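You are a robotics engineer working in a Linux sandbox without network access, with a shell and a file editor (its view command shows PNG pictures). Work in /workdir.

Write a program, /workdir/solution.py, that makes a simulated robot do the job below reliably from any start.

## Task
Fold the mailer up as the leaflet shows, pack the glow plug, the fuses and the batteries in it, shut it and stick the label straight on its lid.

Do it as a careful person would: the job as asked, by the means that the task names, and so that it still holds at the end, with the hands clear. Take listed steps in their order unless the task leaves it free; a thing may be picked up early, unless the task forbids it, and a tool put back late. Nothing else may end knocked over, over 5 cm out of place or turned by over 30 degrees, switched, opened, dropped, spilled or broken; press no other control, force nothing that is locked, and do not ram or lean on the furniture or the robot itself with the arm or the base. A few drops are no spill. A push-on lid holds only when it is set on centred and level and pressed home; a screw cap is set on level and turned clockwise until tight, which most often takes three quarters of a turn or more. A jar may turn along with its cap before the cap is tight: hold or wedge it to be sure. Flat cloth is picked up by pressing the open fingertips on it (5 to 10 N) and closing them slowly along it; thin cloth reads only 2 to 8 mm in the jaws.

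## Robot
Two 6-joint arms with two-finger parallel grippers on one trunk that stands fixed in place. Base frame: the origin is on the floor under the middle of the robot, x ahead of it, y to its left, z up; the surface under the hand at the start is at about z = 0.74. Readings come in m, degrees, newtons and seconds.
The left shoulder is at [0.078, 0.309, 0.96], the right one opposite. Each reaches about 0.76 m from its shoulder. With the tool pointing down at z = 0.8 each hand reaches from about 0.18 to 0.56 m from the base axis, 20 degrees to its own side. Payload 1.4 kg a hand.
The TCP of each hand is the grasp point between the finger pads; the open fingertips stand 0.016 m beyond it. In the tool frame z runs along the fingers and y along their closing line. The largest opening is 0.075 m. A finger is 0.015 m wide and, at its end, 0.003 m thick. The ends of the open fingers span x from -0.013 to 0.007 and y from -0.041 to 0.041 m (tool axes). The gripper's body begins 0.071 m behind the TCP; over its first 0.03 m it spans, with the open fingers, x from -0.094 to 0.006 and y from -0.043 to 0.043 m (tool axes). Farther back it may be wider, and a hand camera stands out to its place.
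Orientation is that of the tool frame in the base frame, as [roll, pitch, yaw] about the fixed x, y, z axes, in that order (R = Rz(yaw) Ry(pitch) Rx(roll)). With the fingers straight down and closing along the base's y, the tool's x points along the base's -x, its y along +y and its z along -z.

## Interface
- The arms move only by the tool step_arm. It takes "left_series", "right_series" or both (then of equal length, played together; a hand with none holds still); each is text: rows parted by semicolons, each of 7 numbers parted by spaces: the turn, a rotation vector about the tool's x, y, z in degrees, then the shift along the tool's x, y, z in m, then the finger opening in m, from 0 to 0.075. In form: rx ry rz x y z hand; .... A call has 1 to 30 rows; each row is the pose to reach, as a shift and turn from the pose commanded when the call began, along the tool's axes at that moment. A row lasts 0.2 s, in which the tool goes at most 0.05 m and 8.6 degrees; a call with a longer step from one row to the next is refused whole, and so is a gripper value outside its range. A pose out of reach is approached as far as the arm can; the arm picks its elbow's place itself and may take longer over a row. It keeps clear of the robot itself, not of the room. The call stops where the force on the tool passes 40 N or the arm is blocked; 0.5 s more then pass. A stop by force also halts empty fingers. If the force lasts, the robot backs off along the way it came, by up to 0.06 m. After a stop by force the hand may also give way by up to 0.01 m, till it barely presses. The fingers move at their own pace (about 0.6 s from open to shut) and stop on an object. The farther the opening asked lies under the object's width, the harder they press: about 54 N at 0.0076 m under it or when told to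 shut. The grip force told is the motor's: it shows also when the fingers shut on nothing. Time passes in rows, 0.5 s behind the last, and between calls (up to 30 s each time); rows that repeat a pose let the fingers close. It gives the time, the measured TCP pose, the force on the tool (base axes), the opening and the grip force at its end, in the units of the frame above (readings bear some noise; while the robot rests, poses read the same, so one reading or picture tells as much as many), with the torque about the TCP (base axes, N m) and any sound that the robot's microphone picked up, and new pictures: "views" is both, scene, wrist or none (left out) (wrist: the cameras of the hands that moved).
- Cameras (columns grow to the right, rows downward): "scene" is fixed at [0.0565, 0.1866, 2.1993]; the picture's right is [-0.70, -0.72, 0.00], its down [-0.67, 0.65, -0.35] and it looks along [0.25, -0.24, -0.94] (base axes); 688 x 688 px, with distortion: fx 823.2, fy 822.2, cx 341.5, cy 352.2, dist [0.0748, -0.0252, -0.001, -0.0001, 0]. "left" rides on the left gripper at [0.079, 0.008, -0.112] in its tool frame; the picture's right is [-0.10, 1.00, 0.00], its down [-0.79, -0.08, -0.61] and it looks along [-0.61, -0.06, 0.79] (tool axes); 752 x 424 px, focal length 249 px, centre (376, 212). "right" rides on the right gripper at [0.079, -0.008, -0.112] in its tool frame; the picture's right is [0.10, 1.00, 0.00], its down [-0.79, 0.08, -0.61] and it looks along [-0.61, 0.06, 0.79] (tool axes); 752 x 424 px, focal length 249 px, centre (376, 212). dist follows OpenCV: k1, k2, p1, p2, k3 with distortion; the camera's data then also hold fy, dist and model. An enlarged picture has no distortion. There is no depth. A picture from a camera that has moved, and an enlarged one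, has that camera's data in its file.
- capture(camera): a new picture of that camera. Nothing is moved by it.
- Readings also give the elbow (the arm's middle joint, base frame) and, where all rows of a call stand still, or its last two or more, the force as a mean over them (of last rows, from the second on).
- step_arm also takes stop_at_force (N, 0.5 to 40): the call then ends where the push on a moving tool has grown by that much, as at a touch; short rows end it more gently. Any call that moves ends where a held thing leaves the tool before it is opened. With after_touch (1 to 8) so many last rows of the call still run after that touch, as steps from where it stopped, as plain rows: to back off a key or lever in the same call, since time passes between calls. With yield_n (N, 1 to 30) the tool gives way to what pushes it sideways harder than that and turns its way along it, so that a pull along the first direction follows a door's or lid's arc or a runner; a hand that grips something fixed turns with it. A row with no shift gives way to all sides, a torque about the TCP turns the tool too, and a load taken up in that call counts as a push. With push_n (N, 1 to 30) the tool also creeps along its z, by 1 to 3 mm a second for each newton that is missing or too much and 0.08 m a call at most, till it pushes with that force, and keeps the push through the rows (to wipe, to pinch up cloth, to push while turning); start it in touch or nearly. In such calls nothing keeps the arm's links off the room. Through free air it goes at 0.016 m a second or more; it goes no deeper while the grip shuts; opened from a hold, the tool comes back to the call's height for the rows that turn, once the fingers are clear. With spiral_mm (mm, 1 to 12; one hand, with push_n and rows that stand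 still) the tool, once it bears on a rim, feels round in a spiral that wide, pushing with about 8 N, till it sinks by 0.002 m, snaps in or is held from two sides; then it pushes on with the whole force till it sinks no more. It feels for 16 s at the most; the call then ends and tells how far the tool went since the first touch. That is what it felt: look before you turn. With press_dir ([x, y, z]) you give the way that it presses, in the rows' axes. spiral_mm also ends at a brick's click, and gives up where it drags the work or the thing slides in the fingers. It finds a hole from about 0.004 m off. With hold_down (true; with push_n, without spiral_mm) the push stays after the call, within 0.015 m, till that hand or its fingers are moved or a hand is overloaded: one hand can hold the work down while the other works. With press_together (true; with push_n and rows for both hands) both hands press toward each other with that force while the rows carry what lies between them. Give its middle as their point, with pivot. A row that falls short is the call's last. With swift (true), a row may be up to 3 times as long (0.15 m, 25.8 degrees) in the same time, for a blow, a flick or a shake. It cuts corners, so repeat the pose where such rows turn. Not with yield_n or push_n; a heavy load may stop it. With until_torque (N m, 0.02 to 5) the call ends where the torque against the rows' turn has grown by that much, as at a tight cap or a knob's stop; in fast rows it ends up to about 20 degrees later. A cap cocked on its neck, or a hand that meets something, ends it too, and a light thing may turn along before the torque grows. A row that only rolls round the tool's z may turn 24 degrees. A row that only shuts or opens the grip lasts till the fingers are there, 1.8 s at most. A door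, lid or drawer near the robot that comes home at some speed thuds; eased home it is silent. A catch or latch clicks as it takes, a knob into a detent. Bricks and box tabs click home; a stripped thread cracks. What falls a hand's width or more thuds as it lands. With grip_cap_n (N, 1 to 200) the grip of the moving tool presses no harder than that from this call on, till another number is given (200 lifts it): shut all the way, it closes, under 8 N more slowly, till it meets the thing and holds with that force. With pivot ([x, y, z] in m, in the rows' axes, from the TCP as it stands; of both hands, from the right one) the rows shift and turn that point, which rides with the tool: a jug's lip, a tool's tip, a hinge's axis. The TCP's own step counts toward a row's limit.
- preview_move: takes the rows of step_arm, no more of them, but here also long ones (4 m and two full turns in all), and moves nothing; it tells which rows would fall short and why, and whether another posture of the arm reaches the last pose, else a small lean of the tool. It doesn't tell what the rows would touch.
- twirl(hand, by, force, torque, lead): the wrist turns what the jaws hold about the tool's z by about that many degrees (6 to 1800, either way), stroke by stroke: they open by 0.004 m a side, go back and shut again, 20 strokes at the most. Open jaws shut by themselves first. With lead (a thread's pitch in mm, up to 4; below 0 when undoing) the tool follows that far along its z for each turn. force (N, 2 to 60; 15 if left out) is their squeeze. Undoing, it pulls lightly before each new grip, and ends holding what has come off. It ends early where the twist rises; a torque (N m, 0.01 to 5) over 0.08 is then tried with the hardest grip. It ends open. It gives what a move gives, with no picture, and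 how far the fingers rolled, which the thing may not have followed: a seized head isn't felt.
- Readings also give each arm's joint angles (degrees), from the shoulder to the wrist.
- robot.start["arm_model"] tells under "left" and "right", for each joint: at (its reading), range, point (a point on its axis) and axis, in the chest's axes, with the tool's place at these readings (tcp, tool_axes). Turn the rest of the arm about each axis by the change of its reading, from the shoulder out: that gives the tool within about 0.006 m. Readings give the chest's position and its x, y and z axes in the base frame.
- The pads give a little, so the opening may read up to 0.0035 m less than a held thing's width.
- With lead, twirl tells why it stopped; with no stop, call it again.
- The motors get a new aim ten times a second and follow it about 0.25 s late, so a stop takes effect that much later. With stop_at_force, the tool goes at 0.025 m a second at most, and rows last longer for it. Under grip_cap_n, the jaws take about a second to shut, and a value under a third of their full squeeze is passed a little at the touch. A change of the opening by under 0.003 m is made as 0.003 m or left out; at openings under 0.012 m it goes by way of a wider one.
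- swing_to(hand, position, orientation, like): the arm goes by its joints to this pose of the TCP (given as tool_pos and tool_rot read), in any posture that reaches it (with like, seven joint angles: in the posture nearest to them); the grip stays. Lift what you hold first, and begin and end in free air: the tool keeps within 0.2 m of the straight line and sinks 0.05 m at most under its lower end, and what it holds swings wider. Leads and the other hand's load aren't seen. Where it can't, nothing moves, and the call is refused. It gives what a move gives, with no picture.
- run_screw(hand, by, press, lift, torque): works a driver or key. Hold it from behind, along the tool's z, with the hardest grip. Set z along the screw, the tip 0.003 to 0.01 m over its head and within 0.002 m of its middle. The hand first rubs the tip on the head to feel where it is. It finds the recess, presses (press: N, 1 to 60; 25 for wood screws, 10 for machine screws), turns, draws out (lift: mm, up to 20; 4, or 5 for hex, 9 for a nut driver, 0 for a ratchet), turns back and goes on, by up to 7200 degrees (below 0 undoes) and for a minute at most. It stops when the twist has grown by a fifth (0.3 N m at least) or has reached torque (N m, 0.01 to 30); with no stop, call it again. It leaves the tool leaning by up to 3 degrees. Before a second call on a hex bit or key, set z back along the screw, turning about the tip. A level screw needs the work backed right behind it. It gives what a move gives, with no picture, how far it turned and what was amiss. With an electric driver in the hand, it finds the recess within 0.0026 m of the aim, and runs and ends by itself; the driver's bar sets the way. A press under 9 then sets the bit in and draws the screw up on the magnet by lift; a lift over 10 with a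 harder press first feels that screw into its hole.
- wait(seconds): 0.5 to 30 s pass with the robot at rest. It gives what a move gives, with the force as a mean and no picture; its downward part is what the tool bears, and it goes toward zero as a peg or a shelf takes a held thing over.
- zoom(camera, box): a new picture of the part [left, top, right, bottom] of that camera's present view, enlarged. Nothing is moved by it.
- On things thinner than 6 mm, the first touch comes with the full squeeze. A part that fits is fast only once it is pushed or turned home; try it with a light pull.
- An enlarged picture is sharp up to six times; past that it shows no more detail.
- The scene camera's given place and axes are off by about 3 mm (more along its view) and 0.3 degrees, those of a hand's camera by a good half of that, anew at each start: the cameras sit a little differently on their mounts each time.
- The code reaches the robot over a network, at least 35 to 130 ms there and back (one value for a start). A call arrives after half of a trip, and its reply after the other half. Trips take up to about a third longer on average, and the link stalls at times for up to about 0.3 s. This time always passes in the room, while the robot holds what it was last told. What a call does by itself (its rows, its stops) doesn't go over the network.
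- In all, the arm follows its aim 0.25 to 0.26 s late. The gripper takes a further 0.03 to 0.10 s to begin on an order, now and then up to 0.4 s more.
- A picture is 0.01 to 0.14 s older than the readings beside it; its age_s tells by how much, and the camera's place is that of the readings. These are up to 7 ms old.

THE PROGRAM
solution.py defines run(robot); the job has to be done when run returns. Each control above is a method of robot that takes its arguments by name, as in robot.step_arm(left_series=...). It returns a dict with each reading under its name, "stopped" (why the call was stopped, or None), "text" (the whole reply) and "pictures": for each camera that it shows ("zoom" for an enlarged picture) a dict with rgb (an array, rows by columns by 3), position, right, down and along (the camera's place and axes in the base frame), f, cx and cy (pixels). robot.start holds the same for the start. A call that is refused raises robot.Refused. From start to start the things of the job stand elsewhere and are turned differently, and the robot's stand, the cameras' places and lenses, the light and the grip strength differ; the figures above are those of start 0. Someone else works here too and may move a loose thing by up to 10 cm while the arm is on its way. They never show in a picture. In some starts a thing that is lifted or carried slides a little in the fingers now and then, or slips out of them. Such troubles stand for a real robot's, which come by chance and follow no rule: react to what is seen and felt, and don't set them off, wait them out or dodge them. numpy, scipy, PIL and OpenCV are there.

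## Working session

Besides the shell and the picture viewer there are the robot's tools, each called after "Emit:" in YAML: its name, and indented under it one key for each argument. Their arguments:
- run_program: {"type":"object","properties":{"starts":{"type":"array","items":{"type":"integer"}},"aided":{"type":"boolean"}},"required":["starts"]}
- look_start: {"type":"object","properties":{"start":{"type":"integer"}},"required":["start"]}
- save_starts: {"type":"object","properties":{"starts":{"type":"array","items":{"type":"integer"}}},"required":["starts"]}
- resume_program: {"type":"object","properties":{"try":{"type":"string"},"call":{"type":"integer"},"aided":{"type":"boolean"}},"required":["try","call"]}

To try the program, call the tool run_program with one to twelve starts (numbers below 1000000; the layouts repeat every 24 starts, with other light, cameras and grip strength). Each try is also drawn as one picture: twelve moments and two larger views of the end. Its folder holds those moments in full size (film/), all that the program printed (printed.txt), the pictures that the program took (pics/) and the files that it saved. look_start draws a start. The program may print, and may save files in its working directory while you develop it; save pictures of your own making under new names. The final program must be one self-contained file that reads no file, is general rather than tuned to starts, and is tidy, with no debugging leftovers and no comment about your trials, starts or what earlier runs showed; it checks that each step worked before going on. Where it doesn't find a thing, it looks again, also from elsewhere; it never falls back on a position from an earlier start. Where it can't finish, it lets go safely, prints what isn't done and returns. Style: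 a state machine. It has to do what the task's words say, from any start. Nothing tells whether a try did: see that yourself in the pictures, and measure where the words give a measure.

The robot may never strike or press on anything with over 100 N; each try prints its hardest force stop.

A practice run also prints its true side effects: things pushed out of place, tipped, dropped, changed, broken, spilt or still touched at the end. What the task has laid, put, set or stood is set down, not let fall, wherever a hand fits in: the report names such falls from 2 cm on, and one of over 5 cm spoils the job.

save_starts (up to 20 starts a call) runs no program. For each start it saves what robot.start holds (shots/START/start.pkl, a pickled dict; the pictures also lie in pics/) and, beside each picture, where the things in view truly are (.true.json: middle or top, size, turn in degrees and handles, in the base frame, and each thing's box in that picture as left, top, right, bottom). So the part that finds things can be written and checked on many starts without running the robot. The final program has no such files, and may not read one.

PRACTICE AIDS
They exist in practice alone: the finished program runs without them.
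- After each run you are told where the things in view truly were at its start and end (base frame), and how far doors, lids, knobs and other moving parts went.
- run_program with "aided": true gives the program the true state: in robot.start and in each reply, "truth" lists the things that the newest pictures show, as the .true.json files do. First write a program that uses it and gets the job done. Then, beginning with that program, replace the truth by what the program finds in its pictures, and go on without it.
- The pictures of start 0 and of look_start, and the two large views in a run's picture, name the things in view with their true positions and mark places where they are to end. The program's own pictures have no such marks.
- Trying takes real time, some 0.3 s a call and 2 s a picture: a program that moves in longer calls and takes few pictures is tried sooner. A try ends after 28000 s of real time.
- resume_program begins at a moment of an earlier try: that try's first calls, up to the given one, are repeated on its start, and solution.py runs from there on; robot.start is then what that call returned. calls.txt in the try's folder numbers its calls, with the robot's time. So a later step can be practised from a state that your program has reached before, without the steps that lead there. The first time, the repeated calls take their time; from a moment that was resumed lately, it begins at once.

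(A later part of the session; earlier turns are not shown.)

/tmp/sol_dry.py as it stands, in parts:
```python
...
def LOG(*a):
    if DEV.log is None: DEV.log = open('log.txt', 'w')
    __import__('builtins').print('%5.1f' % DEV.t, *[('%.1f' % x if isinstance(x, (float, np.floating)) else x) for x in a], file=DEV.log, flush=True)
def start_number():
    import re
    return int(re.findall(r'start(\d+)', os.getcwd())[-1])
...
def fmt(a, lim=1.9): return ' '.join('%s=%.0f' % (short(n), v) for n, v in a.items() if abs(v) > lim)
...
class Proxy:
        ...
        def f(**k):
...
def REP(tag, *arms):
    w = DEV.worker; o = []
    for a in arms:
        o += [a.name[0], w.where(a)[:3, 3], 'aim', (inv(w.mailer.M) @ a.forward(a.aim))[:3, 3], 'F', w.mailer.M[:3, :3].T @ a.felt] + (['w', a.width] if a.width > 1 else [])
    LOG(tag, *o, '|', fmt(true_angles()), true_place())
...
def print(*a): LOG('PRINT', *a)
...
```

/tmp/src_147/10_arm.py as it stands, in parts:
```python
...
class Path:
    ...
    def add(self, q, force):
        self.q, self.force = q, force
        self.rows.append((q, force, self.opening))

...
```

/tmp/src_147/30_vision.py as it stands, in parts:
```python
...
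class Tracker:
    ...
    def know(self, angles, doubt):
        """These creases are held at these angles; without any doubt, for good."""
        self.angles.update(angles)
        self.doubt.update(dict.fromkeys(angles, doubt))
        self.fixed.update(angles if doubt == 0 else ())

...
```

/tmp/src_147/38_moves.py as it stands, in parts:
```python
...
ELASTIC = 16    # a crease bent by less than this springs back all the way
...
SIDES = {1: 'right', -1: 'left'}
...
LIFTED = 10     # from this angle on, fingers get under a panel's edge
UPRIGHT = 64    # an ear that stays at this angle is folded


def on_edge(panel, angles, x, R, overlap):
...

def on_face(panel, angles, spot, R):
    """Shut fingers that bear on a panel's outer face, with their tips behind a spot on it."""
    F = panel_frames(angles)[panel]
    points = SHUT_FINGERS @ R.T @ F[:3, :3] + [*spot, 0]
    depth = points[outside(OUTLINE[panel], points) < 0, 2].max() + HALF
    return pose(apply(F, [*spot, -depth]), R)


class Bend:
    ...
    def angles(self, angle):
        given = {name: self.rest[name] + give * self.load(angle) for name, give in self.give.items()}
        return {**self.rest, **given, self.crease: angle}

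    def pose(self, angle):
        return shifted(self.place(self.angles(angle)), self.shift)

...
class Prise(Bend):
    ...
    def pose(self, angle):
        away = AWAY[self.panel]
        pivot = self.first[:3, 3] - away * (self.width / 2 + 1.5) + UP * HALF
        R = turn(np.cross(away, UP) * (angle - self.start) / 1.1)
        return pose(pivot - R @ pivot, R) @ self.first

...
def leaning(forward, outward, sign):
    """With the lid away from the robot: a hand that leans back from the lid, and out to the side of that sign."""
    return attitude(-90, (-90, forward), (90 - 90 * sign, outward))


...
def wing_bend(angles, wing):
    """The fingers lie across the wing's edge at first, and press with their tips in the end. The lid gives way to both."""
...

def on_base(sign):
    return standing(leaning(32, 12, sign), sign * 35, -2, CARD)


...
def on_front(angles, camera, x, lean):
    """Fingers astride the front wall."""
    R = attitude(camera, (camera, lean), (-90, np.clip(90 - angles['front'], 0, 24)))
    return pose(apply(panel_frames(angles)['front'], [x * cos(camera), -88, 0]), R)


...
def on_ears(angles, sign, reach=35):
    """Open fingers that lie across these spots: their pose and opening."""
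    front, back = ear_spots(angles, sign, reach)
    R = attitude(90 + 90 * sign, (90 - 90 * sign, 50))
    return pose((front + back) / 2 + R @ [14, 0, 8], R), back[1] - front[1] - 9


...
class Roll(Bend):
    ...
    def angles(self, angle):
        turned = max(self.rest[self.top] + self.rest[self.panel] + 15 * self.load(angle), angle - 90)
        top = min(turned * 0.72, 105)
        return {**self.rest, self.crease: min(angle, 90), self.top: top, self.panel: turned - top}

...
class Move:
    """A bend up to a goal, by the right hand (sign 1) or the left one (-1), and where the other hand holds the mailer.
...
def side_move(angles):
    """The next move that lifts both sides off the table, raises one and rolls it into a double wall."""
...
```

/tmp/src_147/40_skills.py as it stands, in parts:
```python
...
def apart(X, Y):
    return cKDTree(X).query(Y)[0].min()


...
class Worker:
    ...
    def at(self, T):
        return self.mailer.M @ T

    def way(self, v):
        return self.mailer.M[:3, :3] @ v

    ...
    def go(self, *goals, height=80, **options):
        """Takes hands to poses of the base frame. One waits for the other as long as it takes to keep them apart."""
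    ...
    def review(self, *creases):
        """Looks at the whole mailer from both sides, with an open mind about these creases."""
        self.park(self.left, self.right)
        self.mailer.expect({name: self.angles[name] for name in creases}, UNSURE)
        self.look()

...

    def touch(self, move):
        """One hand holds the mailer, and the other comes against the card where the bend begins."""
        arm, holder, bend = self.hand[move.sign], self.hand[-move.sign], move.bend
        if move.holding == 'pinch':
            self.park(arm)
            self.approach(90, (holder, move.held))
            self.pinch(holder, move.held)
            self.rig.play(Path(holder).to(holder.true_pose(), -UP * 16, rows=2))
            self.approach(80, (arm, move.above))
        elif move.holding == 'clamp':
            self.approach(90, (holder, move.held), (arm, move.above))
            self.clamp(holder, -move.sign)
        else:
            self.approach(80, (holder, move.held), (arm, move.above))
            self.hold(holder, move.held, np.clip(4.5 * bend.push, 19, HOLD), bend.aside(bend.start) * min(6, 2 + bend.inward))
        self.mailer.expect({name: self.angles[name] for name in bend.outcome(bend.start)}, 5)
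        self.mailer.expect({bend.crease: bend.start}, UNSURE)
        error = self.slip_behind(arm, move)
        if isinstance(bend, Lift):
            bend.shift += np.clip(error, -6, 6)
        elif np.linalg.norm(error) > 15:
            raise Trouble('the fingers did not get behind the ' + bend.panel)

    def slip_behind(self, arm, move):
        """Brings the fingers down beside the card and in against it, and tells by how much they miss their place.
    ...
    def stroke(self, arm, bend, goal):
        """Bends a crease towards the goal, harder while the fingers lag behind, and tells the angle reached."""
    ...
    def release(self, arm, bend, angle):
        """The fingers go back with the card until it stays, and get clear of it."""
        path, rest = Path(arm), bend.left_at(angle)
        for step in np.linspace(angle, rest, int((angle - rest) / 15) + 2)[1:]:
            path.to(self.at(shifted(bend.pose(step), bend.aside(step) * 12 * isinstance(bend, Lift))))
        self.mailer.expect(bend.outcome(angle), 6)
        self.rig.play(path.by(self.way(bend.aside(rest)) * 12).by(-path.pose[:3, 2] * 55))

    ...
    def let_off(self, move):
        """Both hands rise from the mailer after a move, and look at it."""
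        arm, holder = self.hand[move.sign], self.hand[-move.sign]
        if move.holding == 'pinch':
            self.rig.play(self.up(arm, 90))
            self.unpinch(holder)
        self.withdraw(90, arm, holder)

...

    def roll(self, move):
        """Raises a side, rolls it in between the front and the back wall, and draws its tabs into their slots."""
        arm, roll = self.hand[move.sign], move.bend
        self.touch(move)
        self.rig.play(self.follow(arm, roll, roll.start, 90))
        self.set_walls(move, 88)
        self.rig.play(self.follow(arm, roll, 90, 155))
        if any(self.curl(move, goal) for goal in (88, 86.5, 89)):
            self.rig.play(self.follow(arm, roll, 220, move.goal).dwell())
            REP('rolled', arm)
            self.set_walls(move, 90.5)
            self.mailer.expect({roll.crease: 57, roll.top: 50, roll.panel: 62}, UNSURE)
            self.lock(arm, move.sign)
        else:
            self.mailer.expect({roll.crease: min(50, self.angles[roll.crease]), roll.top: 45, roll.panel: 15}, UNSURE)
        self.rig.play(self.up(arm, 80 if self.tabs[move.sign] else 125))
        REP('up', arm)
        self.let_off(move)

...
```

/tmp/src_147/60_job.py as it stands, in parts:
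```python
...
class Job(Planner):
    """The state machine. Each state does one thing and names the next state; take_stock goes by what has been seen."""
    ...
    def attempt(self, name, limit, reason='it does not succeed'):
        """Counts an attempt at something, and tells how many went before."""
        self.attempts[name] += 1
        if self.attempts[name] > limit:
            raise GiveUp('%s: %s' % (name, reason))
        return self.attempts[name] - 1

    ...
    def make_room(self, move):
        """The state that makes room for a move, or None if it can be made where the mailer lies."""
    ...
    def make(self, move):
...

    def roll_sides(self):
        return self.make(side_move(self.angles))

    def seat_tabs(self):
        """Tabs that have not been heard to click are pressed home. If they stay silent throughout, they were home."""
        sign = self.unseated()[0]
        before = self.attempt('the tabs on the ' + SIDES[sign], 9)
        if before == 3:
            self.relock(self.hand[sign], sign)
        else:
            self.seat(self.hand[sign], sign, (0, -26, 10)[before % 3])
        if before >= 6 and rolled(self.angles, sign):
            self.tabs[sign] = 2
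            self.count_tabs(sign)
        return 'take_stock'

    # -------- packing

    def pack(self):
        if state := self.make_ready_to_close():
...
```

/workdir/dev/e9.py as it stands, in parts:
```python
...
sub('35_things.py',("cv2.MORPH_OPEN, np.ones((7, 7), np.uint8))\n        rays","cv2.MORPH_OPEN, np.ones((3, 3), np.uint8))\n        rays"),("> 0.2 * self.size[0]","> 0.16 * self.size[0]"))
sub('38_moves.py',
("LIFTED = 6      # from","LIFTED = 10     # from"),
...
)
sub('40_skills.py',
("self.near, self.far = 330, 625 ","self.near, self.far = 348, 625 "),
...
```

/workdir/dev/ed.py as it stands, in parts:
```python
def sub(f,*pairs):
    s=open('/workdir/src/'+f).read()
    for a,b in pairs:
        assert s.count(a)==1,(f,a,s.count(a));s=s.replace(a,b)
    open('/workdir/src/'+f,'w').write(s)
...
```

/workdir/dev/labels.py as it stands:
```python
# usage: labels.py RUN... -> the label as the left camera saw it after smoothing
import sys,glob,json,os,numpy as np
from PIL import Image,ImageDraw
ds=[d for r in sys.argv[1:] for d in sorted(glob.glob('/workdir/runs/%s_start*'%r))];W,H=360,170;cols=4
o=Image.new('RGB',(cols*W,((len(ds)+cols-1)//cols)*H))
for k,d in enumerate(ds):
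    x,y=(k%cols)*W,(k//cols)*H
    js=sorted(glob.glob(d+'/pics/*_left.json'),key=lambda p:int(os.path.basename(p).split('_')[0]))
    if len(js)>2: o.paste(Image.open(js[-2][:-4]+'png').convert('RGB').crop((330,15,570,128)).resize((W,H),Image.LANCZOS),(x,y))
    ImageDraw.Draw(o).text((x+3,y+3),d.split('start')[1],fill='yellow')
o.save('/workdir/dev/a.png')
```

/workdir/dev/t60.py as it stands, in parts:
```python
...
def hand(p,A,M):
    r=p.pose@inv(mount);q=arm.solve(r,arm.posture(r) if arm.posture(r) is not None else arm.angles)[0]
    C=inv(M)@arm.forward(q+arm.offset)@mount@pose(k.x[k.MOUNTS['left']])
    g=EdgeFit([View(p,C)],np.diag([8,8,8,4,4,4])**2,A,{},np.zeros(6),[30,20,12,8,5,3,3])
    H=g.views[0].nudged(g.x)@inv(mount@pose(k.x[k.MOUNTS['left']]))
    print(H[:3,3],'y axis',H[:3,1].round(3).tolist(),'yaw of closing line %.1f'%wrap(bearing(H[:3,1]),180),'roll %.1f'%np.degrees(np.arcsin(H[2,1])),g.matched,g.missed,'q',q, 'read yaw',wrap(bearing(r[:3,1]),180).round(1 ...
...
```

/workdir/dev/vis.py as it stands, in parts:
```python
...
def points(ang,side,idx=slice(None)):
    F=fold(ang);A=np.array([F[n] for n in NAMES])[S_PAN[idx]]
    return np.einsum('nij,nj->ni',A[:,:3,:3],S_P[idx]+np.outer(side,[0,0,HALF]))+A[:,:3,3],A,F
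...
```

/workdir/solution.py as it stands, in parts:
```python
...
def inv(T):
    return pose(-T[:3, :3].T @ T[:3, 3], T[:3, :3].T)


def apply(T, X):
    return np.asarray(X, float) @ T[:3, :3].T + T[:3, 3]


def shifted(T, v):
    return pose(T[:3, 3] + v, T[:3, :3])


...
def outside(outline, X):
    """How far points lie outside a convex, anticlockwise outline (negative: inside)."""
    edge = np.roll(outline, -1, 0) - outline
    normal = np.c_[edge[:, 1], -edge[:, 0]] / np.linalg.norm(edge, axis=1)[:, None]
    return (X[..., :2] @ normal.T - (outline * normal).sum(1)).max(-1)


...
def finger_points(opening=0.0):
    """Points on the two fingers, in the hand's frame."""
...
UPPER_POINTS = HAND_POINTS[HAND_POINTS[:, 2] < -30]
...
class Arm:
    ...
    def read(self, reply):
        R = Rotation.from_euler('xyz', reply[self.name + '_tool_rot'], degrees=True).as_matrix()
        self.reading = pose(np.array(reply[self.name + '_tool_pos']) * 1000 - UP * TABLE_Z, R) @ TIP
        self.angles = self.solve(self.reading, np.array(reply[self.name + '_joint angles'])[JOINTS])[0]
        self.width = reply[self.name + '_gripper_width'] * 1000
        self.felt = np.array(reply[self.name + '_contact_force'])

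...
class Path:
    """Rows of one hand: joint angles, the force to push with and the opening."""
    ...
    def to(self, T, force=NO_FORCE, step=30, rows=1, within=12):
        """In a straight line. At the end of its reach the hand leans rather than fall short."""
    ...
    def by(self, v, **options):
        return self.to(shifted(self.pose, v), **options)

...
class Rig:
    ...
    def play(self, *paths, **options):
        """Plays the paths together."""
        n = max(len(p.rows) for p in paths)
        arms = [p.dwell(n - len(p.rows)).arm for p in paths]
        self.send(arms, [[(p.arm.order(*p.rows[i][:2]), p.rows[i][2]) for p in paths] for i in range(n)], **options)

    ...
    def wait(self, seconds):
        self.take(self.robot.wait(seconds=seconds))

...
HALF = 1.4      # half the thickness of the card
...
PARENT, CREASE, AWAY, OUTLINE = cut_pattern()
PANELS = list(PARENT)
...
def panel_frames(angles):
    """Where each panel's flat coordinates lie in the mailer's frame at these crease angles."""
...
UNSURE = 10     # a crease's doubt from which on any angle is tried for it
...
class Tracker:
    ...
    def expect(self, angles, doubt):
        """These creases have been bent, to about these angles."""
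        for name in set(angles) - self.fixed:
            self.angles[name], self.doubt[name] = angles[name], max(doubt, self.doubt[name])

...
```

```bash
cd /workdir; cat dev/ed.py; cat > /tmp/e.py <<'E'
import sys; sys.path.insert(0,'dev')
from ed import sub
sub('38_moves.py',
('''def on_face(panel, angles, spot, R):
    """Shut fingers that bear on a panel's outer face, with their tips behind a spot on it."""
''','''def on_face(panel, angles, spot, R, face=-1):
    """Shut fingers that bear on a panel's outer face (-1) or its inner one (1), with their tips at a spot on it."""
'''),
('''    depth = points[outside(OUTLINE[panel], points) < 0, 2].max() + HALF
    return pose(apply(F, [*spot, -depth]), R)
''','''    depth = (-face * points[outside(OUTLINE[panel], points) < 0, 2]).max() + HALF
    return pose(apply(F, [*spot, face * depth]), R)
'''),
('''def on_base(sign):
''','''def inside_wing(angles, wing):
    """Fingertips on a wing's inner face."""
    sign, stages = AWAY[wing][0], [-40, 0, 50, 100]
    R = leaning(np.interp(angles[wing], stages, [52, 50, 45, 40]), np.interp(angles[wing], stages, [28, 18, 0, -12]), sign)
    return on_face(wing, angles, (sign * 120, 168), R, 1)


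def on_base(sign):
'''),
('''UPRIGHT = 64    # an ear that stays at this angle is folded
''','''UPRIGHT = 64    # an ear that stays at this angle is folded
JUTTING = 14    # a wing that is bent in farther than this stands in the way of its side
'''))
sub('40_skills.py',
('''    def touch(self, move):
        """One hand holds the mailer, and the other comes against the card where the bend begins."""
''','''    def take_hold(self, move):
        """One hand holds the mailer for a move, and the other waits above the place where the bend begins."""
'''),
('''min(6, 2 + bend.inward))
''','''min(6, 2 + bend.inward))

    def touch(self, move):
        """One hand holds the mailer, and the other comes against the card."""
        arm, bend = self.hand[move.sign], move.bend
        self.take_hold(move)
'''),
('''    def roll(self, move):
''','''    def spread(self, move, wing, goal):
        """With the mailer held as for a move, pushes a wing back to this angle. The lid gives way to it."""
        arm = self.hand[move.sign]
        self.take_hold(move)
        start, lid = self.angles[wing], self.angles['lid']

        def place(angle, give=0):
            return self.at(inside_wing({**self.angles, wing: angle, 'lid': lid - give}, wing))

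        first, last = place(start + 20), place(25)
        self.go((arm, shifted(first, -first[:3, 2] * 50)))
        path = Path(arm).to(first, step=20)
        for angle in np.linspace(start, goal, int((start - goal) / 11) + 2):
            load = min(1, (start - angle) / ELASTIC)
            across = panel_frames({**self.angles, wing: angle})[wing][:3, 2]
            path.to(place(angle, 9 * load), self.way(across) * -2 * load)
        self.rig.play(path)
        self.rig.wait(3)
        REP('spread from %.0f to %.0f' % (start, goal), arm)
        self.rig.play(Path(arm).to(place(0), rows=2).to(last, rows=2).by(-last[:3, 2] * 50))
        self.mailer.expect({wing: 0, 'lid': lid}, UNSURE)
        self.let_off(move)

    def roll(self, move):
'''))
sub('60_job.py',
('''    def roll_sides(self):
        return self.make(side_move(self.angles))
''','''    def roll_sides(self):
        move = side_move(self.angles)
        wing = SIDES[move.sign] + ' wing'
        if isinstance(move.bend, Roll) and self.angles[wing] > JUTTING and self.attempts['spreading the ' + wing] < 5:
            return 'spread_wing'
        return self.make(move)

    def spread_wing(self):
        """A wing that has been bent in too early is pushed out of its side's way, if a second look bears it out."""
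        move = side_move(self.angles)
        if state := self.make_room(move):
            return state
        wing = SIDES[move.sign] + ' wing'
        before = self.attempt('spreading the ' + wing, np.inf)
        self.review(wing, 'lid')
        if self.angles[wing] > JUTTING:
            self.spread(move, wing, -30 - 8 * min(before, 2))
        return 'take_stock'
'''))
E
python3 /tmp/e.py; python3 dev/mk.py; cat > dev/t72.py <<'E'
exec(open('/workdir/solution.py').read())
np.set_printoptions(precision=0,suppress=True)
def hull(opening):
    P = [finger_points(opening)]; w = 46 + opening * .32
    P.append([(x, y, z) for x in np.linspace(-95, 5, 19) for y in np.linspace(-w, w, 18) for z in (-87, -106)])
    P.append(UPPER_POINTS)
    return np.vstack(P)
H=hull(0)
def gaps(T,A):
    o=[]
    for n,F in panel_frames(A).items():
        Y=apply(inv(F)@T,H);d=np.hypot(np.maximum(outside(OUTLINE[n],Y),0),Y[:,2]);i=d.argmin()
        if d[i]<22:o.append('%s %.0f z%.0f'%(n,d[i]-HALF,H[i][2]))
    return o
for back,out in ((81,37),(90,51)):
  A={n:0. for n in PANELS[1:]};A.update({'front':back,'back':back,'flap':30,'left outer':out,'left top':19,'left back ear':85,'left front ear':95})
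  other=on_front(A,0,40,42) if back==90 else on_ears(A,1)[0]
  for th in (41,93):
    B={**A,'left wing':th};f=inside_wing({**A,'left wing':th+20},'left wing')
    print('back',back,'wing',th,'above',gaps(shifted(f,-f[:3,2]*50),B),'mid',gaps(shifted(f,-f[:3,2]*25),B),'first',gaps(f,B))
  for a in (113,90,60,30,0,-30,-46):
    B={**A,'left wing':a,'lid':-9*(a<40)};T=inside_wing(B,'left wing');print(a,T[:3,3],gaps(T,B),'hands %.0f'%apart(apply(T,H),apply(other,H)))
E
python3 dev/t72.py; for s in 145_start1048 145_start1053 143_start1036 143_start1040; do echo $s; grep -E -- "-- (roll_sides|move_mailer)" runs/$s/log.txt | tail -9 | cut -c1-120; done; ls runs/145_start1048/*.pkl | xargs -n1 basename | tr '\n' ' '
```

```text
def sub(f,*pairs):
    s=open('/workdir/src/'+f).read()
    for a,b in pairs:
        assert s.count(a)==1,(f,a,s.count(a));s=s.replace(a,b)
    open('/workdir/src/'+f,'w').write(s)
def cut(f,a,b,new):
    s=open('/workdir/src/'+f).read();i=s.index(a);j=len(s) if b is None else s.index(b,i)
    open('/workdir/src/'+f,'w').write(s[:i]+new+s[j:])
back 81 wing 41 above [] mid [] first ['flap 12 z-64', 'left wing 12 z0']
back 81 wing 93 above [] mid ['flap 18 z-62'] first ['flap -1 z-64', 'left wing 16 z-20']
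113 [-58.  43. 116.] ['flap -1 z-64', 'left wing -0 z-14'] hands 128
90 [-76.  36. 117.] ['flap 5 z-66', 'left wing 0 z-9'] hands 152
60 [-96.  39. 117.] ['flap 12 z-64', 'left wing 0 z-21'] hands 186
30 [-112.   60.  117.] ['left wing 0 z0'] hands 214
0 [-120.   78.  111.] ['left wing -0 z0'] hands 228
-30 [-117.   97.  105.] ['left wing -0 z0'] hands 217
-46 [-111.  106.  102.] ['left wing -0 z0'] hands 208
back 90 wing 41 above [] mid ['flap 19 z-58'] first ['flap -0 z-62', 'left wing 12 z-26']
back 90 wing 93 above [] mid ['flap 3 z-58'] first ['lid 20 z-42', 'flap -1 z-56', 'left wing 16 z-38']
113 [-58.  26. 113.] ['lid 20 z-42', 'flap -1 z-56', 'left wing -0 z-15'] hands 23
90 [-76.  19. 113.] ['flap -1 z-62', 'left wing 0 z-10'] hands 42
60 [-93.  19. 113.] ['flap -0 z-62', 'left wing -0 z-22'] hands 66
30 [-112.   41.  116.] ['left wing 0 z0'] hands 94
0 [-120.   60.  113.] ['left wing -0 z0'] hands 115
-30 [-117.   80.  110.] ['left inner 18 z-124', 'left wing -0 z0'] hands 117
-46 [-111.   89.  108.] ['left inner 15 z-124', 'left wing 0 z0'] hands 112
145_start1048
497.0 -- move_mailer | ba=57 @401,199,-91 c312
528.5 -- roll_sides | Rto=6 Rin=-8 @402,197,-91 c332
558.5 -- roll_sides | Rto=15 Rin=-11 @403,195,-90 c352
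581.1 -- roll_sides | Lto=11 @403,196,-90 c366
615.0 -- roll_sides | Rou=36 Rin=4 @406,195,-91 c387
678.8 -- roll_sides | fr=89 ba=88 fl=33 RF=90 RB=90 Rou=90 Rto=88 Rin=92 Lin=1 @407,196,-90 c422
705.6 -- roll_sides | Lou=38 @410,196,-89 c438
761.6 -- roll_sides | LB=90 Lou=90 Lto=88 Lin=92 @414,196,-90 c475
789.3 -- move_mailer | @419,-8,-90 c491
145_start1053
326.7 -- move_mailer | ba=64 li=-2 @401,176,-89 c209
414.3 -- move_mailer | @419,43,-89 c264
503.9 -- roll_sides | fr=67 Rto=10 LB=82 @422,42,-89 c322
533.7 -- roll_sides | Lto=9 Lin=-4 @421,46,-89 c341
562.4 -- roll_sides | Rou=37 @422,46,-89 c358
641.1 -- roll_sides | fr=89 ba=89 fl=25 RF=90 RB=90 Rou=90 Rto=88 Rin=92 @429,46,-89 c404
667.4 -- roll_sides | Lou=34 Lto=15 Lin=2 @430,47,-89 c420
721.6 -- roll_sides | LF=90 LB=90 Lou=90 Lto=88 Lin=92 @433,49,-89 c456
746.2 -- move_mailer | @418,-7,-90 c475
143_start1036
359.1 -- move_mailer | ba=67 fl=21 @420,64,-90 c219
518.6 -- roll_sides | Rto=7 Rin=-7 @423,63,-90 c319
550.7 -- roll_sides | Rto=18 @423,62,-91 c339
582.5 -- roll_sides | Lto=9 Lin=-4 @423,62,-91 c359
618.8 -- roll_sides | Rou=39 @425,62,-91 c380
682.0 -- roll_sides | fr=88 ba=88 RF=90 RB=90 Rou=90 Rto=88 Rin=92 @431,62,-91 c415
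709.2 -- roll_sides | Lou=35 Lto=15 Lin=3 @431,62,-91 c431
769.2 -- roll_sides | fl=19 LB=90 Lou=90 Lto=88 Lin=92 @434,63,-92 c470
799.3 -- move_mailer | @418,-10,-90 c493
143_start1040
525.8 -- roll_sides | Rto=9 Rin=-5 @406,179,-90 c338
554.2 -- roll_sides | Lto=10 Lin=-4 @405,180,-90 c356
588.2 -- roll_sides | Rou=38 Rin=-1 @406,179,-90 c377
651.1 -- roll_sides | fr=89 ba=89 fl=24 RB=90 Rou=90 Rto=88 Rin=92 @410,178,-89 c412
679.9 -- roll_sides | Lou=37 @411,179,-89 c428
739.4 -- roll_sides | LF=90 LB=90 Lou=90 Lto=88 Lin=92 @413,180,-89 c469
771.2 -- move_mailer | @420,-9,-89 c489
1174.1 -- move_mailer | fl=84 @427,-35,-90 c780
1195.9 -- move_mailer | @431,-86,-90 c799
state_1048_10431_take_stock689.pkl state_1048_10966_take_stock727.pkl state_1048_11313_take_stock748.pkl state_1048_11635_take_stock765.pkl state_1048_11980_take_stock786.pkl state_1048_11990_take_stock788.pkl state_1048_12282_take_stock810.pkl state_1048_12497_take_stock826.pkl state_1048_12553_done830.pkl state_1048_1393_take_stock86.pkl state_1048_1662_take_stock108.pkl state_1048_2113_take_stock134.pkl state_1048_2519_take_stock157.pkl state_1048_2860_take_stock178.pkl state_1048_286_take_stock21.pkl state_1048_3208_take_stock201.pkl state_1048_3507_take_stock220.pkl state_1048_3879_take_stock244.pkl state_1048_4094_take_stock258.pkl state_1048_4394_take_stock277.pkl state_1048_4692_take_stock296.pkl state_1048_4970_take_stock312.pkl state_1048_5285_take_stock332.pkl state_1048_5585_take_stock352.pkl state_1048_5811_take_stock366.pkl state_1048_614_take_stock46.pkl state_1048_6150_take_stock387.pkl state_1048_64_lay_plan6.pkl state_1048_6788_take_stock422.pkl state_1048_7056_take_stock438.pkl state_1048_7616_take_stock475.pkl state_1048_7893_take_stock491.pkl state_1048_8213_take_stock514.pkl state_1048_8435_check_packing531.pkl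 state_1048_8606_check_packing546.pkl state_1048_8801_check_packing566.pkl state_1048_8820_take_stock571.pkl state_1048_9038_take_stock585.pkl state_1048_9279_check_packing603.pkl state_1048_9343_take_stock609.pkl state_1048_9612_take_stock629.pkl state_1048_9866_check_packing647.pkl state_1048_9924_take_stock652.pkl 
```

```bash
cd /workdir; cat > /tmp/e.py <<'E'
import sys; sys.path.insert(0,'dev')
from ed import sub
sub('38_moves.py',
('''    sign, stages = AWAY[wing][0], [-40, 0, 50, 100]
    R = leaning(np.interp(angles[wing], stages, [52, 50, 45, 40]), np.interp(angles[wing], stages, [28, 18, 0, -12]), sign)
    return on_face(wing, angles, (sign * 120, 168), R, 1)
''','''    sign, stages = AWAY[wing][0], [-40, 0, 50, 100]
    R = leaning(np.interp(angles[wing], stages, [48, 48, 54, 54]), np.interp(angles[wing], stages, [28, 20, 8, 0]), sign)
    return on_face(wing, angles, (sign * 119, 163), R, 1)
'''))
sub('40_skills.py',('place(start + 20)','place(start + 17)'))
E
python3 /tmp/e.py; python3 dev/mk.py; sed -i 's/th+20/th+17/; s/(113,90/(110,90/' dev/t72.py; python3 dev/t72.py
cat dev/x9b.py > dev/xb1.py; cat >> dev/xb1.py <<'E'
_roll_sides=Job.roll_sides
def roll_sides(self):
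    move=side_move(self.angles);wing=SIDES[move.sign]+' wing';done=self.__dict__.setdefault('injected',set())
    if isinstance(move.bend,Roll) and wing not in done:
        if state:=self.make_room(move): return state
        done.add(wing);arm=self.hand[move.sign]
        self.take_hold(move)
        m=Move(move.sign,wing_bend(self.angles,wing),(85,85,130,60)[start_number()%4])
        self.go((arm,self.at(m.above)));self.slip_behind(arm,m)
        r=self.stroke(arm,m.bend,m.goal);self.release(arm,m.bend,r)
        self.mailer.know({wing:0},1);LOG('INJECTED',wing,r)
        self.let_off(move)
        return 'take_stock'
    return _roll_sides(self)
Job.roll_sides=roll_sides
def pack(self):
    self.review('lid','left wing','right wing');LOG('END',fmt(self.angles));return 'done'
Job.pack=pack
E
python3 dev/mk.py xb1.py 145@1053:take_stock358; sed -n 358p runs/145_start1053/calls.txt
```

```text
back 81 wing 41 above [] mid [] first ['left wing 12 z0']
back 81 wing 93 above [] mid ['left wing 19 z-20'] first ['left wing 13 z-40']
110 [-54.  44. 111.] ['left wing -0 z-33'] hands 149
90 [-72.  37. 112.] ['left wing 0 z-26'] hands 169
60 [-94.  38. 112.] ['left wing -0 z-24'] hands 192
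30 [-111.   59.  112.] ['left wing 0 z0'] hands 214
0 [-119.   77.  106.] ['left wing 0 z0'] hands 229
-30 [-116.   95.  100.] ['left wing -0 z0'] hands 222
-46 [-110.  104.   97.] ['left wing 0 z0'] hands 214
back 90 wing 41 above [] mid [] first ['flap 20 z-64', 'left wing 13 z-27']
back 90 wing 93 above [] mid ['left wing 18 z-21'] first ['flap 4 z-66', 'left wing 11 z-42']
110 [-54.  27. 108.] ['flap 4 z-66', 'left wing -1 z-33'] hands 28
90 [-70.  20. 108.] ['flap 12 z-66', 'left wing -0 z-32'] hands 43
60 [-91.  19. 108.] ['flap 20 z-63', 'left wing 0 z-26'] hands 68
30 [-111.   41.  111.] ['left wing 0 z0'] hands 96
0 [-119.   59.  108.] ['left wing -0 z0'] hands 117
-30 [-116.   79.  105.] ['left inner 17 z-124', 'left wing -0 z0'] hands 120
-46 [-111.   88.  103.] ['left inner 13 z-124', 'left wing -0 z0'] hands 115
145_start1053 state_1053_5624_take_stock358.pkl
358 562.5 s capture
```

Emit:
resume_program:
  try: "145_start1053"
  call: 358

```text
start 1053: the program ran to its end; ended at 916 s after 232 calls; force stops 0; side effects: none; picture: runs/148_start1053/film.png
truly, at the start (base frame, m): mailer middle [0.479, 0.113, 0.741], turned 30.0 degrees; glow plug middle [0.571, 0.367, 0.749], turned -19.0 degrees; mailer inside top [0.477, 0.117, 0.743], turned 30.0 degrees; fuses middle [0.349, 0.496, 0.748], turned 96.0 degrees; batteries middle [0.561, 0.467, 0.748], turned -168.0 degrees; label middle [0.654, -0.166, 0.815], turned -102.0 degrees; mailer left inner wall middle [0.318, 0.019, 0.741], turned to 0.0 degrees (shut 90.0, open 0.0); mailer left wall top middle [0.345, 0.035, 0.741], turned to -0.0 degrees (shut 90.0, open 0.0); mailer left outer wall middle [0.373, 0.052, 0.741], turned to -0.0 degrees (shut 90.0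, open 0.0); mailer left back ear middle [0.337, 0.128, 0.741], turned to 0.0 degrees (shut 90.0, open 0.0); mailer left lid wing middle [0.304, 0.208, 0.741], turned to 0.0 degrees (shut 90.0, open 0.0); mailer tuck flap middle [0.353, 0.329, 0.741], turned to -0.0 degrees (shut 90.0, open 0.0); mailer left front ear middle [0.422, -0.017, 0.741], turned to -0.0 degrees (shut 90.0, open 0.0); mailer lid middle [0.393, 0.26, 0.741], turned to -0.0 degrees (shut 90.0, open 0.0); mailer back wall middle [0.436, 0.187, 0.741], turned to -0.0 degrees (shut 90.0, open 0.0); mailer right lid wing middle [0.482, 0.313, 0.741], turned to 0.0 degrees (shut 90.0, open 0.0)
truly, at the end (base frame, m): mailer middle [0.425, 0.041, 0.741], turned -92.0 degrees; glow plug middle [0.458, 0.528, 0.749], turned -17.0 degrees; mailer inside top [0.429, 0.041, 0.743], turned -92.0 degrees; fuses middle [0.349, 0.496, 0.748], turned 96.0 degrees; batteries middle [0.561, 0.467, 0.748], turned -168.0 degrees; label middle [0.654, -0.166, 0.815], turned -102.0 degrees; mailer right lid wing middle [0.482, -0.064, 0.855], turned to -5.3 degrees (shut 90.0, open 0.0); mailer right wall top middle [0.422, -0.049, 0.8], turned to 83.3 degrees (shut 90.0, open 0.0); mailer left wall top middle [0.429, 0.131, 0.8], turned to 80.4 degrees (shut 90.0, open 0.0); mailer left lid wing middle [0.49, 0.142, 0.855], turned to -4.4 degrees (shut 90.0, open 0.0); mailer right outer wall middle [0.421, -0.052, 0.771], turned to 89.6 degrees (shut 90.0, open 0.0); mailer right inner wall middle [0.422, -0.045, 0.772], turned to 96.0 degrees (shut 90.0, open 0.0); mailer left outer wall middle [0.429, 0.135, 0.771], turned to 89.6 degrees (shut 90.0, open 0.0); mailer left inner wall middle [0.429, 0.128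, 0.772], turned to 98.7 degrees (shut 90.0, open 0.0); mailer tuck flap middle [0.477, 0.039, 0.933], turned to 23.7 degrees (shut 90.0, open 0.0); mailer front wall middle [0.369, 0.044, 0.77], turned to 90.8 degrees (shut 90.0, open 0.0)
truly, parts that move: mailer left inner wall turns from 90 (shut) to 0 (open) degrees: 0 at the start, -1.6 to 107.8 on the way, 98.7 at the end; mailer left wall top turns from 90 (shut) to 0 (open) degrees: -0 at the start, -0 to 99.4 on the way, 80.4 at the end; mailer left outer wall turns from 90 (shut) to 0 (open) degrees: -0 at the start, -0 to 90.5 on the way, 89.6 at the end; mailer left back ear turns from 90 (shut) to 0 (open) degrees: 0 at the start, 0 to 141.8 on the way, 89.5 at the end; mailer left lid wing turns from 90 (shut) to 0 (open) degrees: 0 at the start, -27.3 to 72 on the way, -4.4 at the end; mailer tuck flap turns from 90 (shut) to 0 (open) degrees: -0 at the start, -0 to 58.3 on the way, 23.7 at the end; mailer left front ear turns from 90 (shut) to 0 (open) degrees: -0 at the start, -12.6 to 166.7 on the way, 89.5 at the end; mailer lid turns from 90 (shut) to 0 (open) degrees: -0 at the start, -1.5 to 12.7 on the way, -1.2 at the end
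```

```bash
cd /workdir; cut -c1-175 runs/148_start1053/log.txt | grep -v "stroke\|pinched\|TEXT"
```

```text
562.5 resumed (1053, 5624) take_stock358
569.7   see37 lr ok 671/59 d1,1,-0
575.0   see38 lr ok 557/55 d1,-1,0
575.0 clamped r43 est 82.0 81.4 l [-78.2  -0.1  56.2] aim [-77.3   0.3  58.1] F [ 0.1 -0.1 18.8] w 29.6 |  
581.3   see39 lr ok 613/54 d0,0,0 fr=80() ba=73()
587.1   see40 lr ok 499/67 d-0,0,-0 fr=88()
587.1 clamped r35 est 88.2 80.5 l [-75.4   0.8  57.1] aim [-75.8   0.5  61.1] F [-1.  -0.5 19.1] w 46.0 |  
593.3   see41 lr ok 580/56 d1,1,-0 fr=81() ba=73()
598.6   see42 lr ok 504/76 d0,0,-0 fr=88()
598.6 clamped r35 est 88.0 79.2 l [-75.3   3.7  57.5] aim [-75.7   1.2  60.8] F [-0.5  3.7 13.7] w 48.0 |  
604.7   see43 lr ok 566/49 d0,-0,-0 fr=82() ba=72()
610.4   see44 lr ok 500/69 d1,0,-0 fr=87()
610.4 clamped r35 est 86.6 81.4 l [-75.8   1.6  56.6] aim [-75.5   3.3  60.9] F [-1.6  1.  15.3] w 46.0 |  
621.2 touch right wing [-2.1 -5.6 -5.5] F [ 2.1  6.3 -0.1] h 110.9 rise 0
628.9 INJECTED right wing 85.0
631.5   see45 lr ok 467/46 d-1,-1,-2 fr=84() ba=73() fl=29() RF=83() Rou=36() Rto=15() Rwi=36()
631.5 -- roll_sides | fr=84 ba=73 Rto=15 Rwi=36 @425,46,-91 c404
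640.4   see46 lr ok 1022/25 d2,-0,0 fr=82()
652.2   see47 lr ok 675/47 d-1,-0,-0
657.5   see48 lr ok 536/59 d0,-0,0 fr=86() fl=26()
657.5 clamped r35 est 86.3 81.6 l [-76.5   1.2  58.6] aim [-76.3   0.6  60.5] F [-1.5  3.5 14.8] w 46.8 |  
665.9    !card -0 row 8 r:right wing 11
672.3 spread from 36 to -30 r [117.4  95.4 102.7] aim [115.9  93.6 100.7] F [ 1.6 -3.5  0.3] |  
672.3    !card 1 row 0 r:right wing 6
677.4   see49 lr ok 443/49 d-1,-1,-0 fr=84() ba=73() li=-4() fl=28() Rwi=-4()
677.4 -- spread_wing | li=-4 Rwi=-4 @425,45,-92 c429
686.2   see50 lr ok 649/52 d1,-0,0 Rwi=-8()
693.1   see51 lr ok 515/70 d-1,1,1 fr=85() li=-1() fl=23() RB=83() LB=79()
693.1 clamped r35 est 85.3 82.5 l [-76.9  -0.3  57.2] aim [-75.1   0.4  59.4] F [-0.2  2.1 15.5] w 49.1 |  
699.3 touch right outer [-4.7 -2.1  1.5] F [ 1.6 -1.8  2.6] h 7.6 rise 0
699.3    !card 1 row 4 r:right inner 6
701.2    set_walls roll -1.4 change -7.6
702.6    !card -0 row 2 r:right inner 6
705.5   see52 lr ok 459/28 d-1,-0,0 fl=27() Rin=48() Rwi=-10()
705.5 at155 est 89.2 88.6 r [99.  -1.6 60.4] aim [99.2  0.1 63.1] F [ 4.4 -2.   4.2] w 49.1 l [-77.4  -1.5  53.3] aim [-75.3  -0.3  56.7] F [ 0.8 -2.8 17. ] w 39.4 |  
709.7 curled r [84.7  0.4 45. ] aim [87.  -0.  46.8] F [ 0.8 -1.1  2.5] w 33.9 |  
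709.7    !card -1 row 1 r:right inner 4
711.1 rolled r [84.1  2.2 24.2] aim [84.  0. 16.] F [ 1.3 -0.6  7.5] w 29.6 |  
711.1    set_walls roll -0.4 change -2.8
716.0 squeezed r [89.7  3.9 23.9] aim [84.   2.2 20. ] F [ 5.4 -3.2  3.6] w 9.0 |  
719.3 rocked r [91.3  5.6 23.4] aim [89.7  3.9 23.9] F [-2.8  2.5  2.6] w 9.0 |  
719.3    !card -1 row 1 r:right top 4
720.9    !card -1 row 2 r:flap 3
722.1 up r [86.4 13.9 85.7] aim [91.3  5.6 80. ] F [ 0.3 -0.7 -0.6] w 30.8 |  
722.1    !card -1 row 0 r:flap 4
724.6   see53 lr ok 385/39 d4,-2,-0
724.6 -- roll_sides | fr=91 ba=90 RF=90 RB=90 Rou=90 Rto=88 Rin=92 Rwi=-10 @429,44,-91 c456
731.7   see54 lr ok 703/110 d0,1,0 Rwi=-5()
735.7 hold r [ 31.3 -13.8   6.8] aim [28.  -6.   6.2] F [ 6.2 -1.6 20. ] |  
738.4 touch left outer [ 3.2 -5.7 -0.4] F [-3.3  0.7  1. ] h -0.9 rise 0
744.5    dwell l [-97.3  -3.6 108.6] aim [-101.9   -0.   110.8] F [-2.  -4.9 -0.2] |  
746.4    !card -1 row 4 r:flap 5
750.3   see55 lr ok 612/72 d0,0,0 ba=88() Rwi=-8() Lto=14() Lin=-0()
750.3 -- roll_sides | Lou=38 @429,45,-91 c472
761.5   see56 lr ok 650/54 d1,-1,-0
776.7   see57 lr ok 458/47 d-0,3,0
784.6 touch left wing [ 0.7 -4.9 -3.5] F [-0.5  3.7 -0.8] h 114.0 rise 0
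792.3 INJECTED left wing 84.0
798.0   see58 lr ok 430/29 d1,1,0 ba=90() li=2() LB=83() Lou=36() Lwi=33()
798.0 -- roll_sides | li=2 LB=83 Lwi=33 @430,48,-91 c508
804.6   see59 lr ok 867/35 d1,-1,-0 LB=85()
815.5   see60 lr ok 612/48 d0,-1,0 Lto=17() Lin=4()
830.4   see61 lr ok 472/41 d-1,2,0
835.9    !card 0 row 8 l:left wing 10
842.2 spread from 34 to -30 l [-114.    76.7  108.4] aim [-116.4   76.3  105.8] F [-0.8 -3.9  1.4] |  
849.7   see62 lr ok 490/75 d-1,0,0 ba=86() li=-0()
849.7 -- spread_wing | ba=86 Lwi=-2 @430,48,-90 c543
861.5   see63 lr ok 669/38 d0,-1,-0 Lwi=-4()
873.6   see64 lr ok 487/42 d1,2,-0
876.7 touch left outer [ 4.5 -2.3  2. ] F [-2.1  2.  -1.4] h 5.6 rise 0
879.5    !card -1 row 1 l:left inner 6
882.5   see65 lr ok 419/44 d-2,-0,0 Lto=54() Lin=24()
882.5 at155 est 91.2 86.1 l [-102.6   -4.2   59.4] aim [-99.5  -0.2  63.9] F [-4.8 -2.8  4.6] w 49.5 r [ 39.6 -55.6  34.5] aim [ 39.4 -56.6  32.4] F [ 3.9  0.1 20.3] w 2.7 |  
886.5   see66 lr ok 426/45 d-1,1,0 Lto=54() Lin=24()
886.5 at155 est 91.9 86.3 l [-102.6   -4.    59.3] aim [-99.5  -0.   64.1] F [-4.5 -2.5  4.1] w 49.5 r [ 39.8 -55.7  34.5] aim [ 39.7 -56.7  32.5] F [ 4.5  0.7 20.3] w 2.7 |  
891.7 curled l [-84.6  -0.5  44.5] aim [-87.   -0.   46.8] F [ 0.2 -1.9  2.9] w 34.3 |  
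891.7    !card -1 row 1 l:left inner 4
893.2 rolled l [-85.2   1.4  21. ] aim [-84.   0.  16.] F [-1.5 -0.2  6.7] w 29.6 |  
897.1 squeezed l [-91.2   3.6  21.5] aim [-85.1   1.6  20. ] F [-4.2 -4.   2. ] w 9.0 |  
900.3 rocked l [-93.    5.2  21.1] aim [-91.2   3.6  21.5] F [0.8 3.2 4. ] w 9.0 |  
900.3    !card -1 row 1 l:left outer 4
902.0    !card 1 row 2 l:flap 3
903.4 up l [-88.1  16.   84.3] aim [-93.    5.2  80. ] F [-0.9 -0.3 -0.5] w 30.8 |  
903.4    !card -0 row 1 l:flap 2
907.2    !card -0 row 0 l:flap 2
909.3   see67 lr ok 343/37 d2,0,-1
909.3 -- roll_sides | ba=90 LF=90 LB=90 Lou=90 Lto=88 Lin=92 @430,50,-91 c585
915.7   see68 lr ok 769/62 d3,-1,0 Lwi=-5()
915.7 END fr=90 ba=90 li=-3 fl=26 RF=90 RB=90 Rou=90 Rto=88 Rin=92 Rwi=-5 LF=90 LB=90 Lou=90 Lto=88 Lin=92 Lwi=-5
915.7 -- pack > done | Lwi=-5 @433,49,-91 c590
915.7 PRINT Not done: packing the goods
915.7 PRINT Not done: folding the wings of the lid
915.7 PRINT Not done: folding the tuck flap
915.7 PRINT Not done: shutting the lid
915.7 PRINT Not done: peeling the label off
915.7 PRINT Not done: laying the label on the lid
915.7 PRINT Not done: sticking the label down straight
```

```bash
cd /workdir; python3 dev/labels.py 147; sed -i 's/(85,85,130,60)\[start_number()%4\]/{1:140,-1:168}[move.sign]/; /^def pack/,$d' dev/xb1.py; tail -4 dev/xb1.py; python3 dev/mk.py xb1.py 145@1053:take_stock358
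```

```text
        self.let_off(move)
        return 'take_stock'
    return _roll_sides(self)
Job.roll_sides=roll_sides
145_start1053 state_1053_5624_take_stock358.pkl
```

View /workdir/dev/a.png

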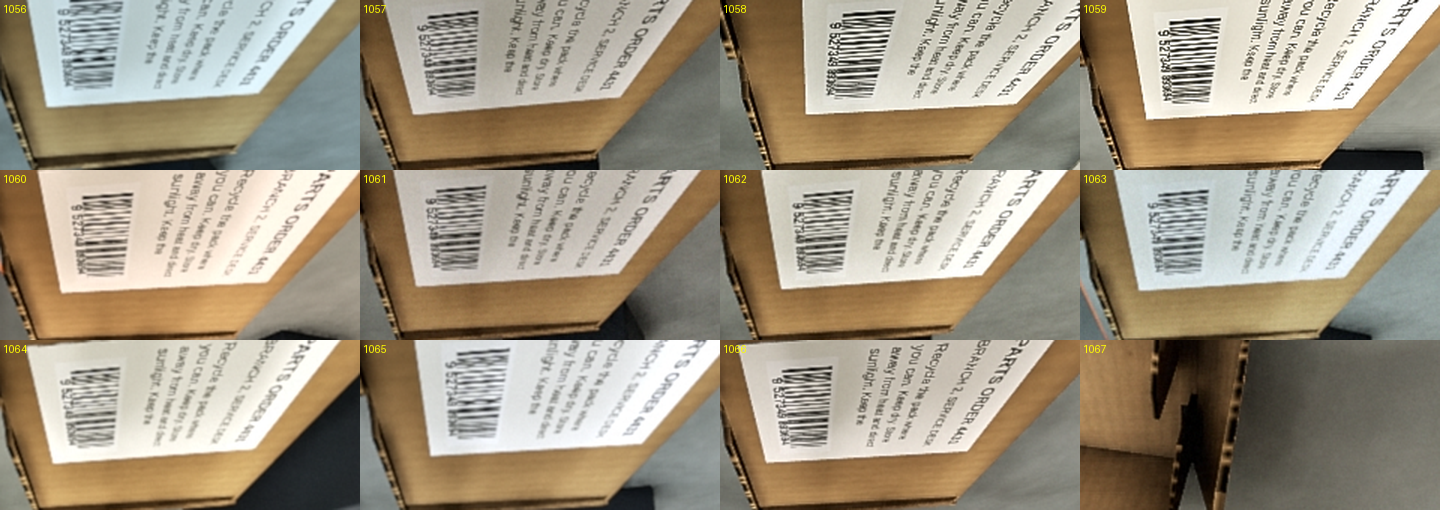

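Emit:
resume_program:
  try: "145_start1053"
  call: 358

```text
start 1053: the program ran to its end; ended at 1034 s after 316 calls; force stops 0; side effects: none; picture: runs/149_start1053/film.png
truly, at the start (base frame, m): mailer middle [0.479, 0.113, 0.741], turned 30.0 degrees; glow plug middle [0.571, 0.367, 0.749], turned -19.0 degrees; mailer inside top [0.477, 0.117, 0.743], turned 30.0 degrees; fuses middle [0.349, 0.496, 0.748], turned 96.0 degrees; batteries middle [0.561, 0.467, 0.748], turned -168.0 degrees; label middle [0.654, -0.166, 0.815], turned -102.0 degrees; mailer left inner wall middle [0.318, 0.019, 0.741], turned to 0.0 degrees (shut 90.0, open 0.0); mailer left wall top middle [0.345, 0.035, 0.741], turned to -0.0 degrees (shut 90.0, open 0.0); mailer left outer wall middle [0.373, 0.052, 0.741], turned to -0.0 degrees (shut 90.0, open 0.0); mailer left back ear middle [0.337, 0.128, 0.741], turned to 0.0 degrees (shut 90.0, open 0.0); mailer left lid wing middle [0.304, 0.208, 0.741], turned to 0.0 degrees (shut 90.0, open 0.0); mailer tuck flap middle [0.353, 0.329, 0.741], turned to -0.0 degrees (shut 90.0, open 0.0); mailer left front ear middle [0.422, -0.017, 0.741], turned to -0.0 degrees (shut 90.0, open 0.0); mailer lid middle [0.393, 0.26, 0.741], turned to -0.0 degrees (shut 90.0, open 0.0); mailer back wall middle [0.436, 0.187, 0.741], turned to -0.0 degrees (shut 90.0, open 0.0); mailer right lid wing middle [0.482, 0.313, 0.741], turned to 0.0 degrees (shut 90.0, open 0.0)
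truly, at the end (base frame, m): mailer middle [0.436, 0.035, 0.741], turned -93.0 degrees; glow plug middle [0.458, 0.528, 0.749], turned -17.0 degrees; mailer inside top [0.44, 0.035, 0.743], turned -93.0 degrees; fuses middle [0.349, 0.496, 0.748], turned 96.0 degrees; batteries middle [0.561, 0.467, 0.748], turned -168.0 degrees; label middle [0.654, -0.166, 0.815], turned -102.0 degrees; mailer right wall top middle [0.432, -0.055, 0.8], turned to 82.2 degrees (shut 90.0, open 0.0); mailer left wall top middle [0.441, 0.126, 0.8], turned to 80.4 degrees (shut 90.0, open 0.0); mailer right lid wing middle [0.493, -0.071, 0.855], turned to -8.2 degrees (shut 90.0, open 0.0); mailer left lid wing middle [0.504, 0.135, 0.855], turned to -9.5 degrees (shut 90.0, open 0.0); mailer right outer wall middle [0.432, -0.058, 0.771], turned to 89.6 degrees (shut 90.0, open 0.0); mailer left outer wall middle [0.441, 0.129, 0.771], turned to 89.6 degrees (shut 90.0, open 0.0); mailer right inner wall middle [0.432, -0.051, 0.772], turned to 97.0 degrees (shut 90.0, open 0.0); mailer left inner wall middle [0.44, 0.122, 0.772], turned to 98.8 degrees (shut 90.0, open 0.0); mailer front wall middle [0.38, 0.038, 0.77], turned to 89.8 degrees (shut 90.0, open 0.0); mailer tuck flap middle [0.488, 0.033, 0.933], turned to 23.9 degrees (shut 90.0, open 0.0)
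truly, parts that move: mailer left inner wall turns from 90 (shut) to 0 (open) degrees: 0 at the start, -1.6 to 110.5 on the way, 98.8 at the end; mailer left wall top turns from 90 (shut) to 0 (open) degrees: -0 at the start, -0 to 99.2 on the way, 80.4 at the end; mailer left outer wall turns from 90 (shut) to 0 (open) degrees: -0 at the start, -0 to 90.5 on the way, 89.6 at the end; mailer left back ear turns from 90 (shut) to 0 (open) degrees: 0 at the start, 0 to 90.1 on the way, 89.5 at the end; mailer left lid wing turns from 90 (shut) to 0 (open) degrees: 0 at the start, -41.6 to 168.1 on the way, -9.5 at the end; mailer tuck flap turns from 90 (shut) to 0 (open) degrees: -0 at the start, -0 to 26.7 on the way, 23.9 at the end; mailer left front ear turns from 90 (shut) to 0 (open) degrees: -0 at the start, -0 to 97.2 on the way, 89.5 at the end; mailer lid turns from 90 (shut) to 0 (open) degrees: -0 at the start, -5.9 to 11.3 on the way, -1.1 at the end
```

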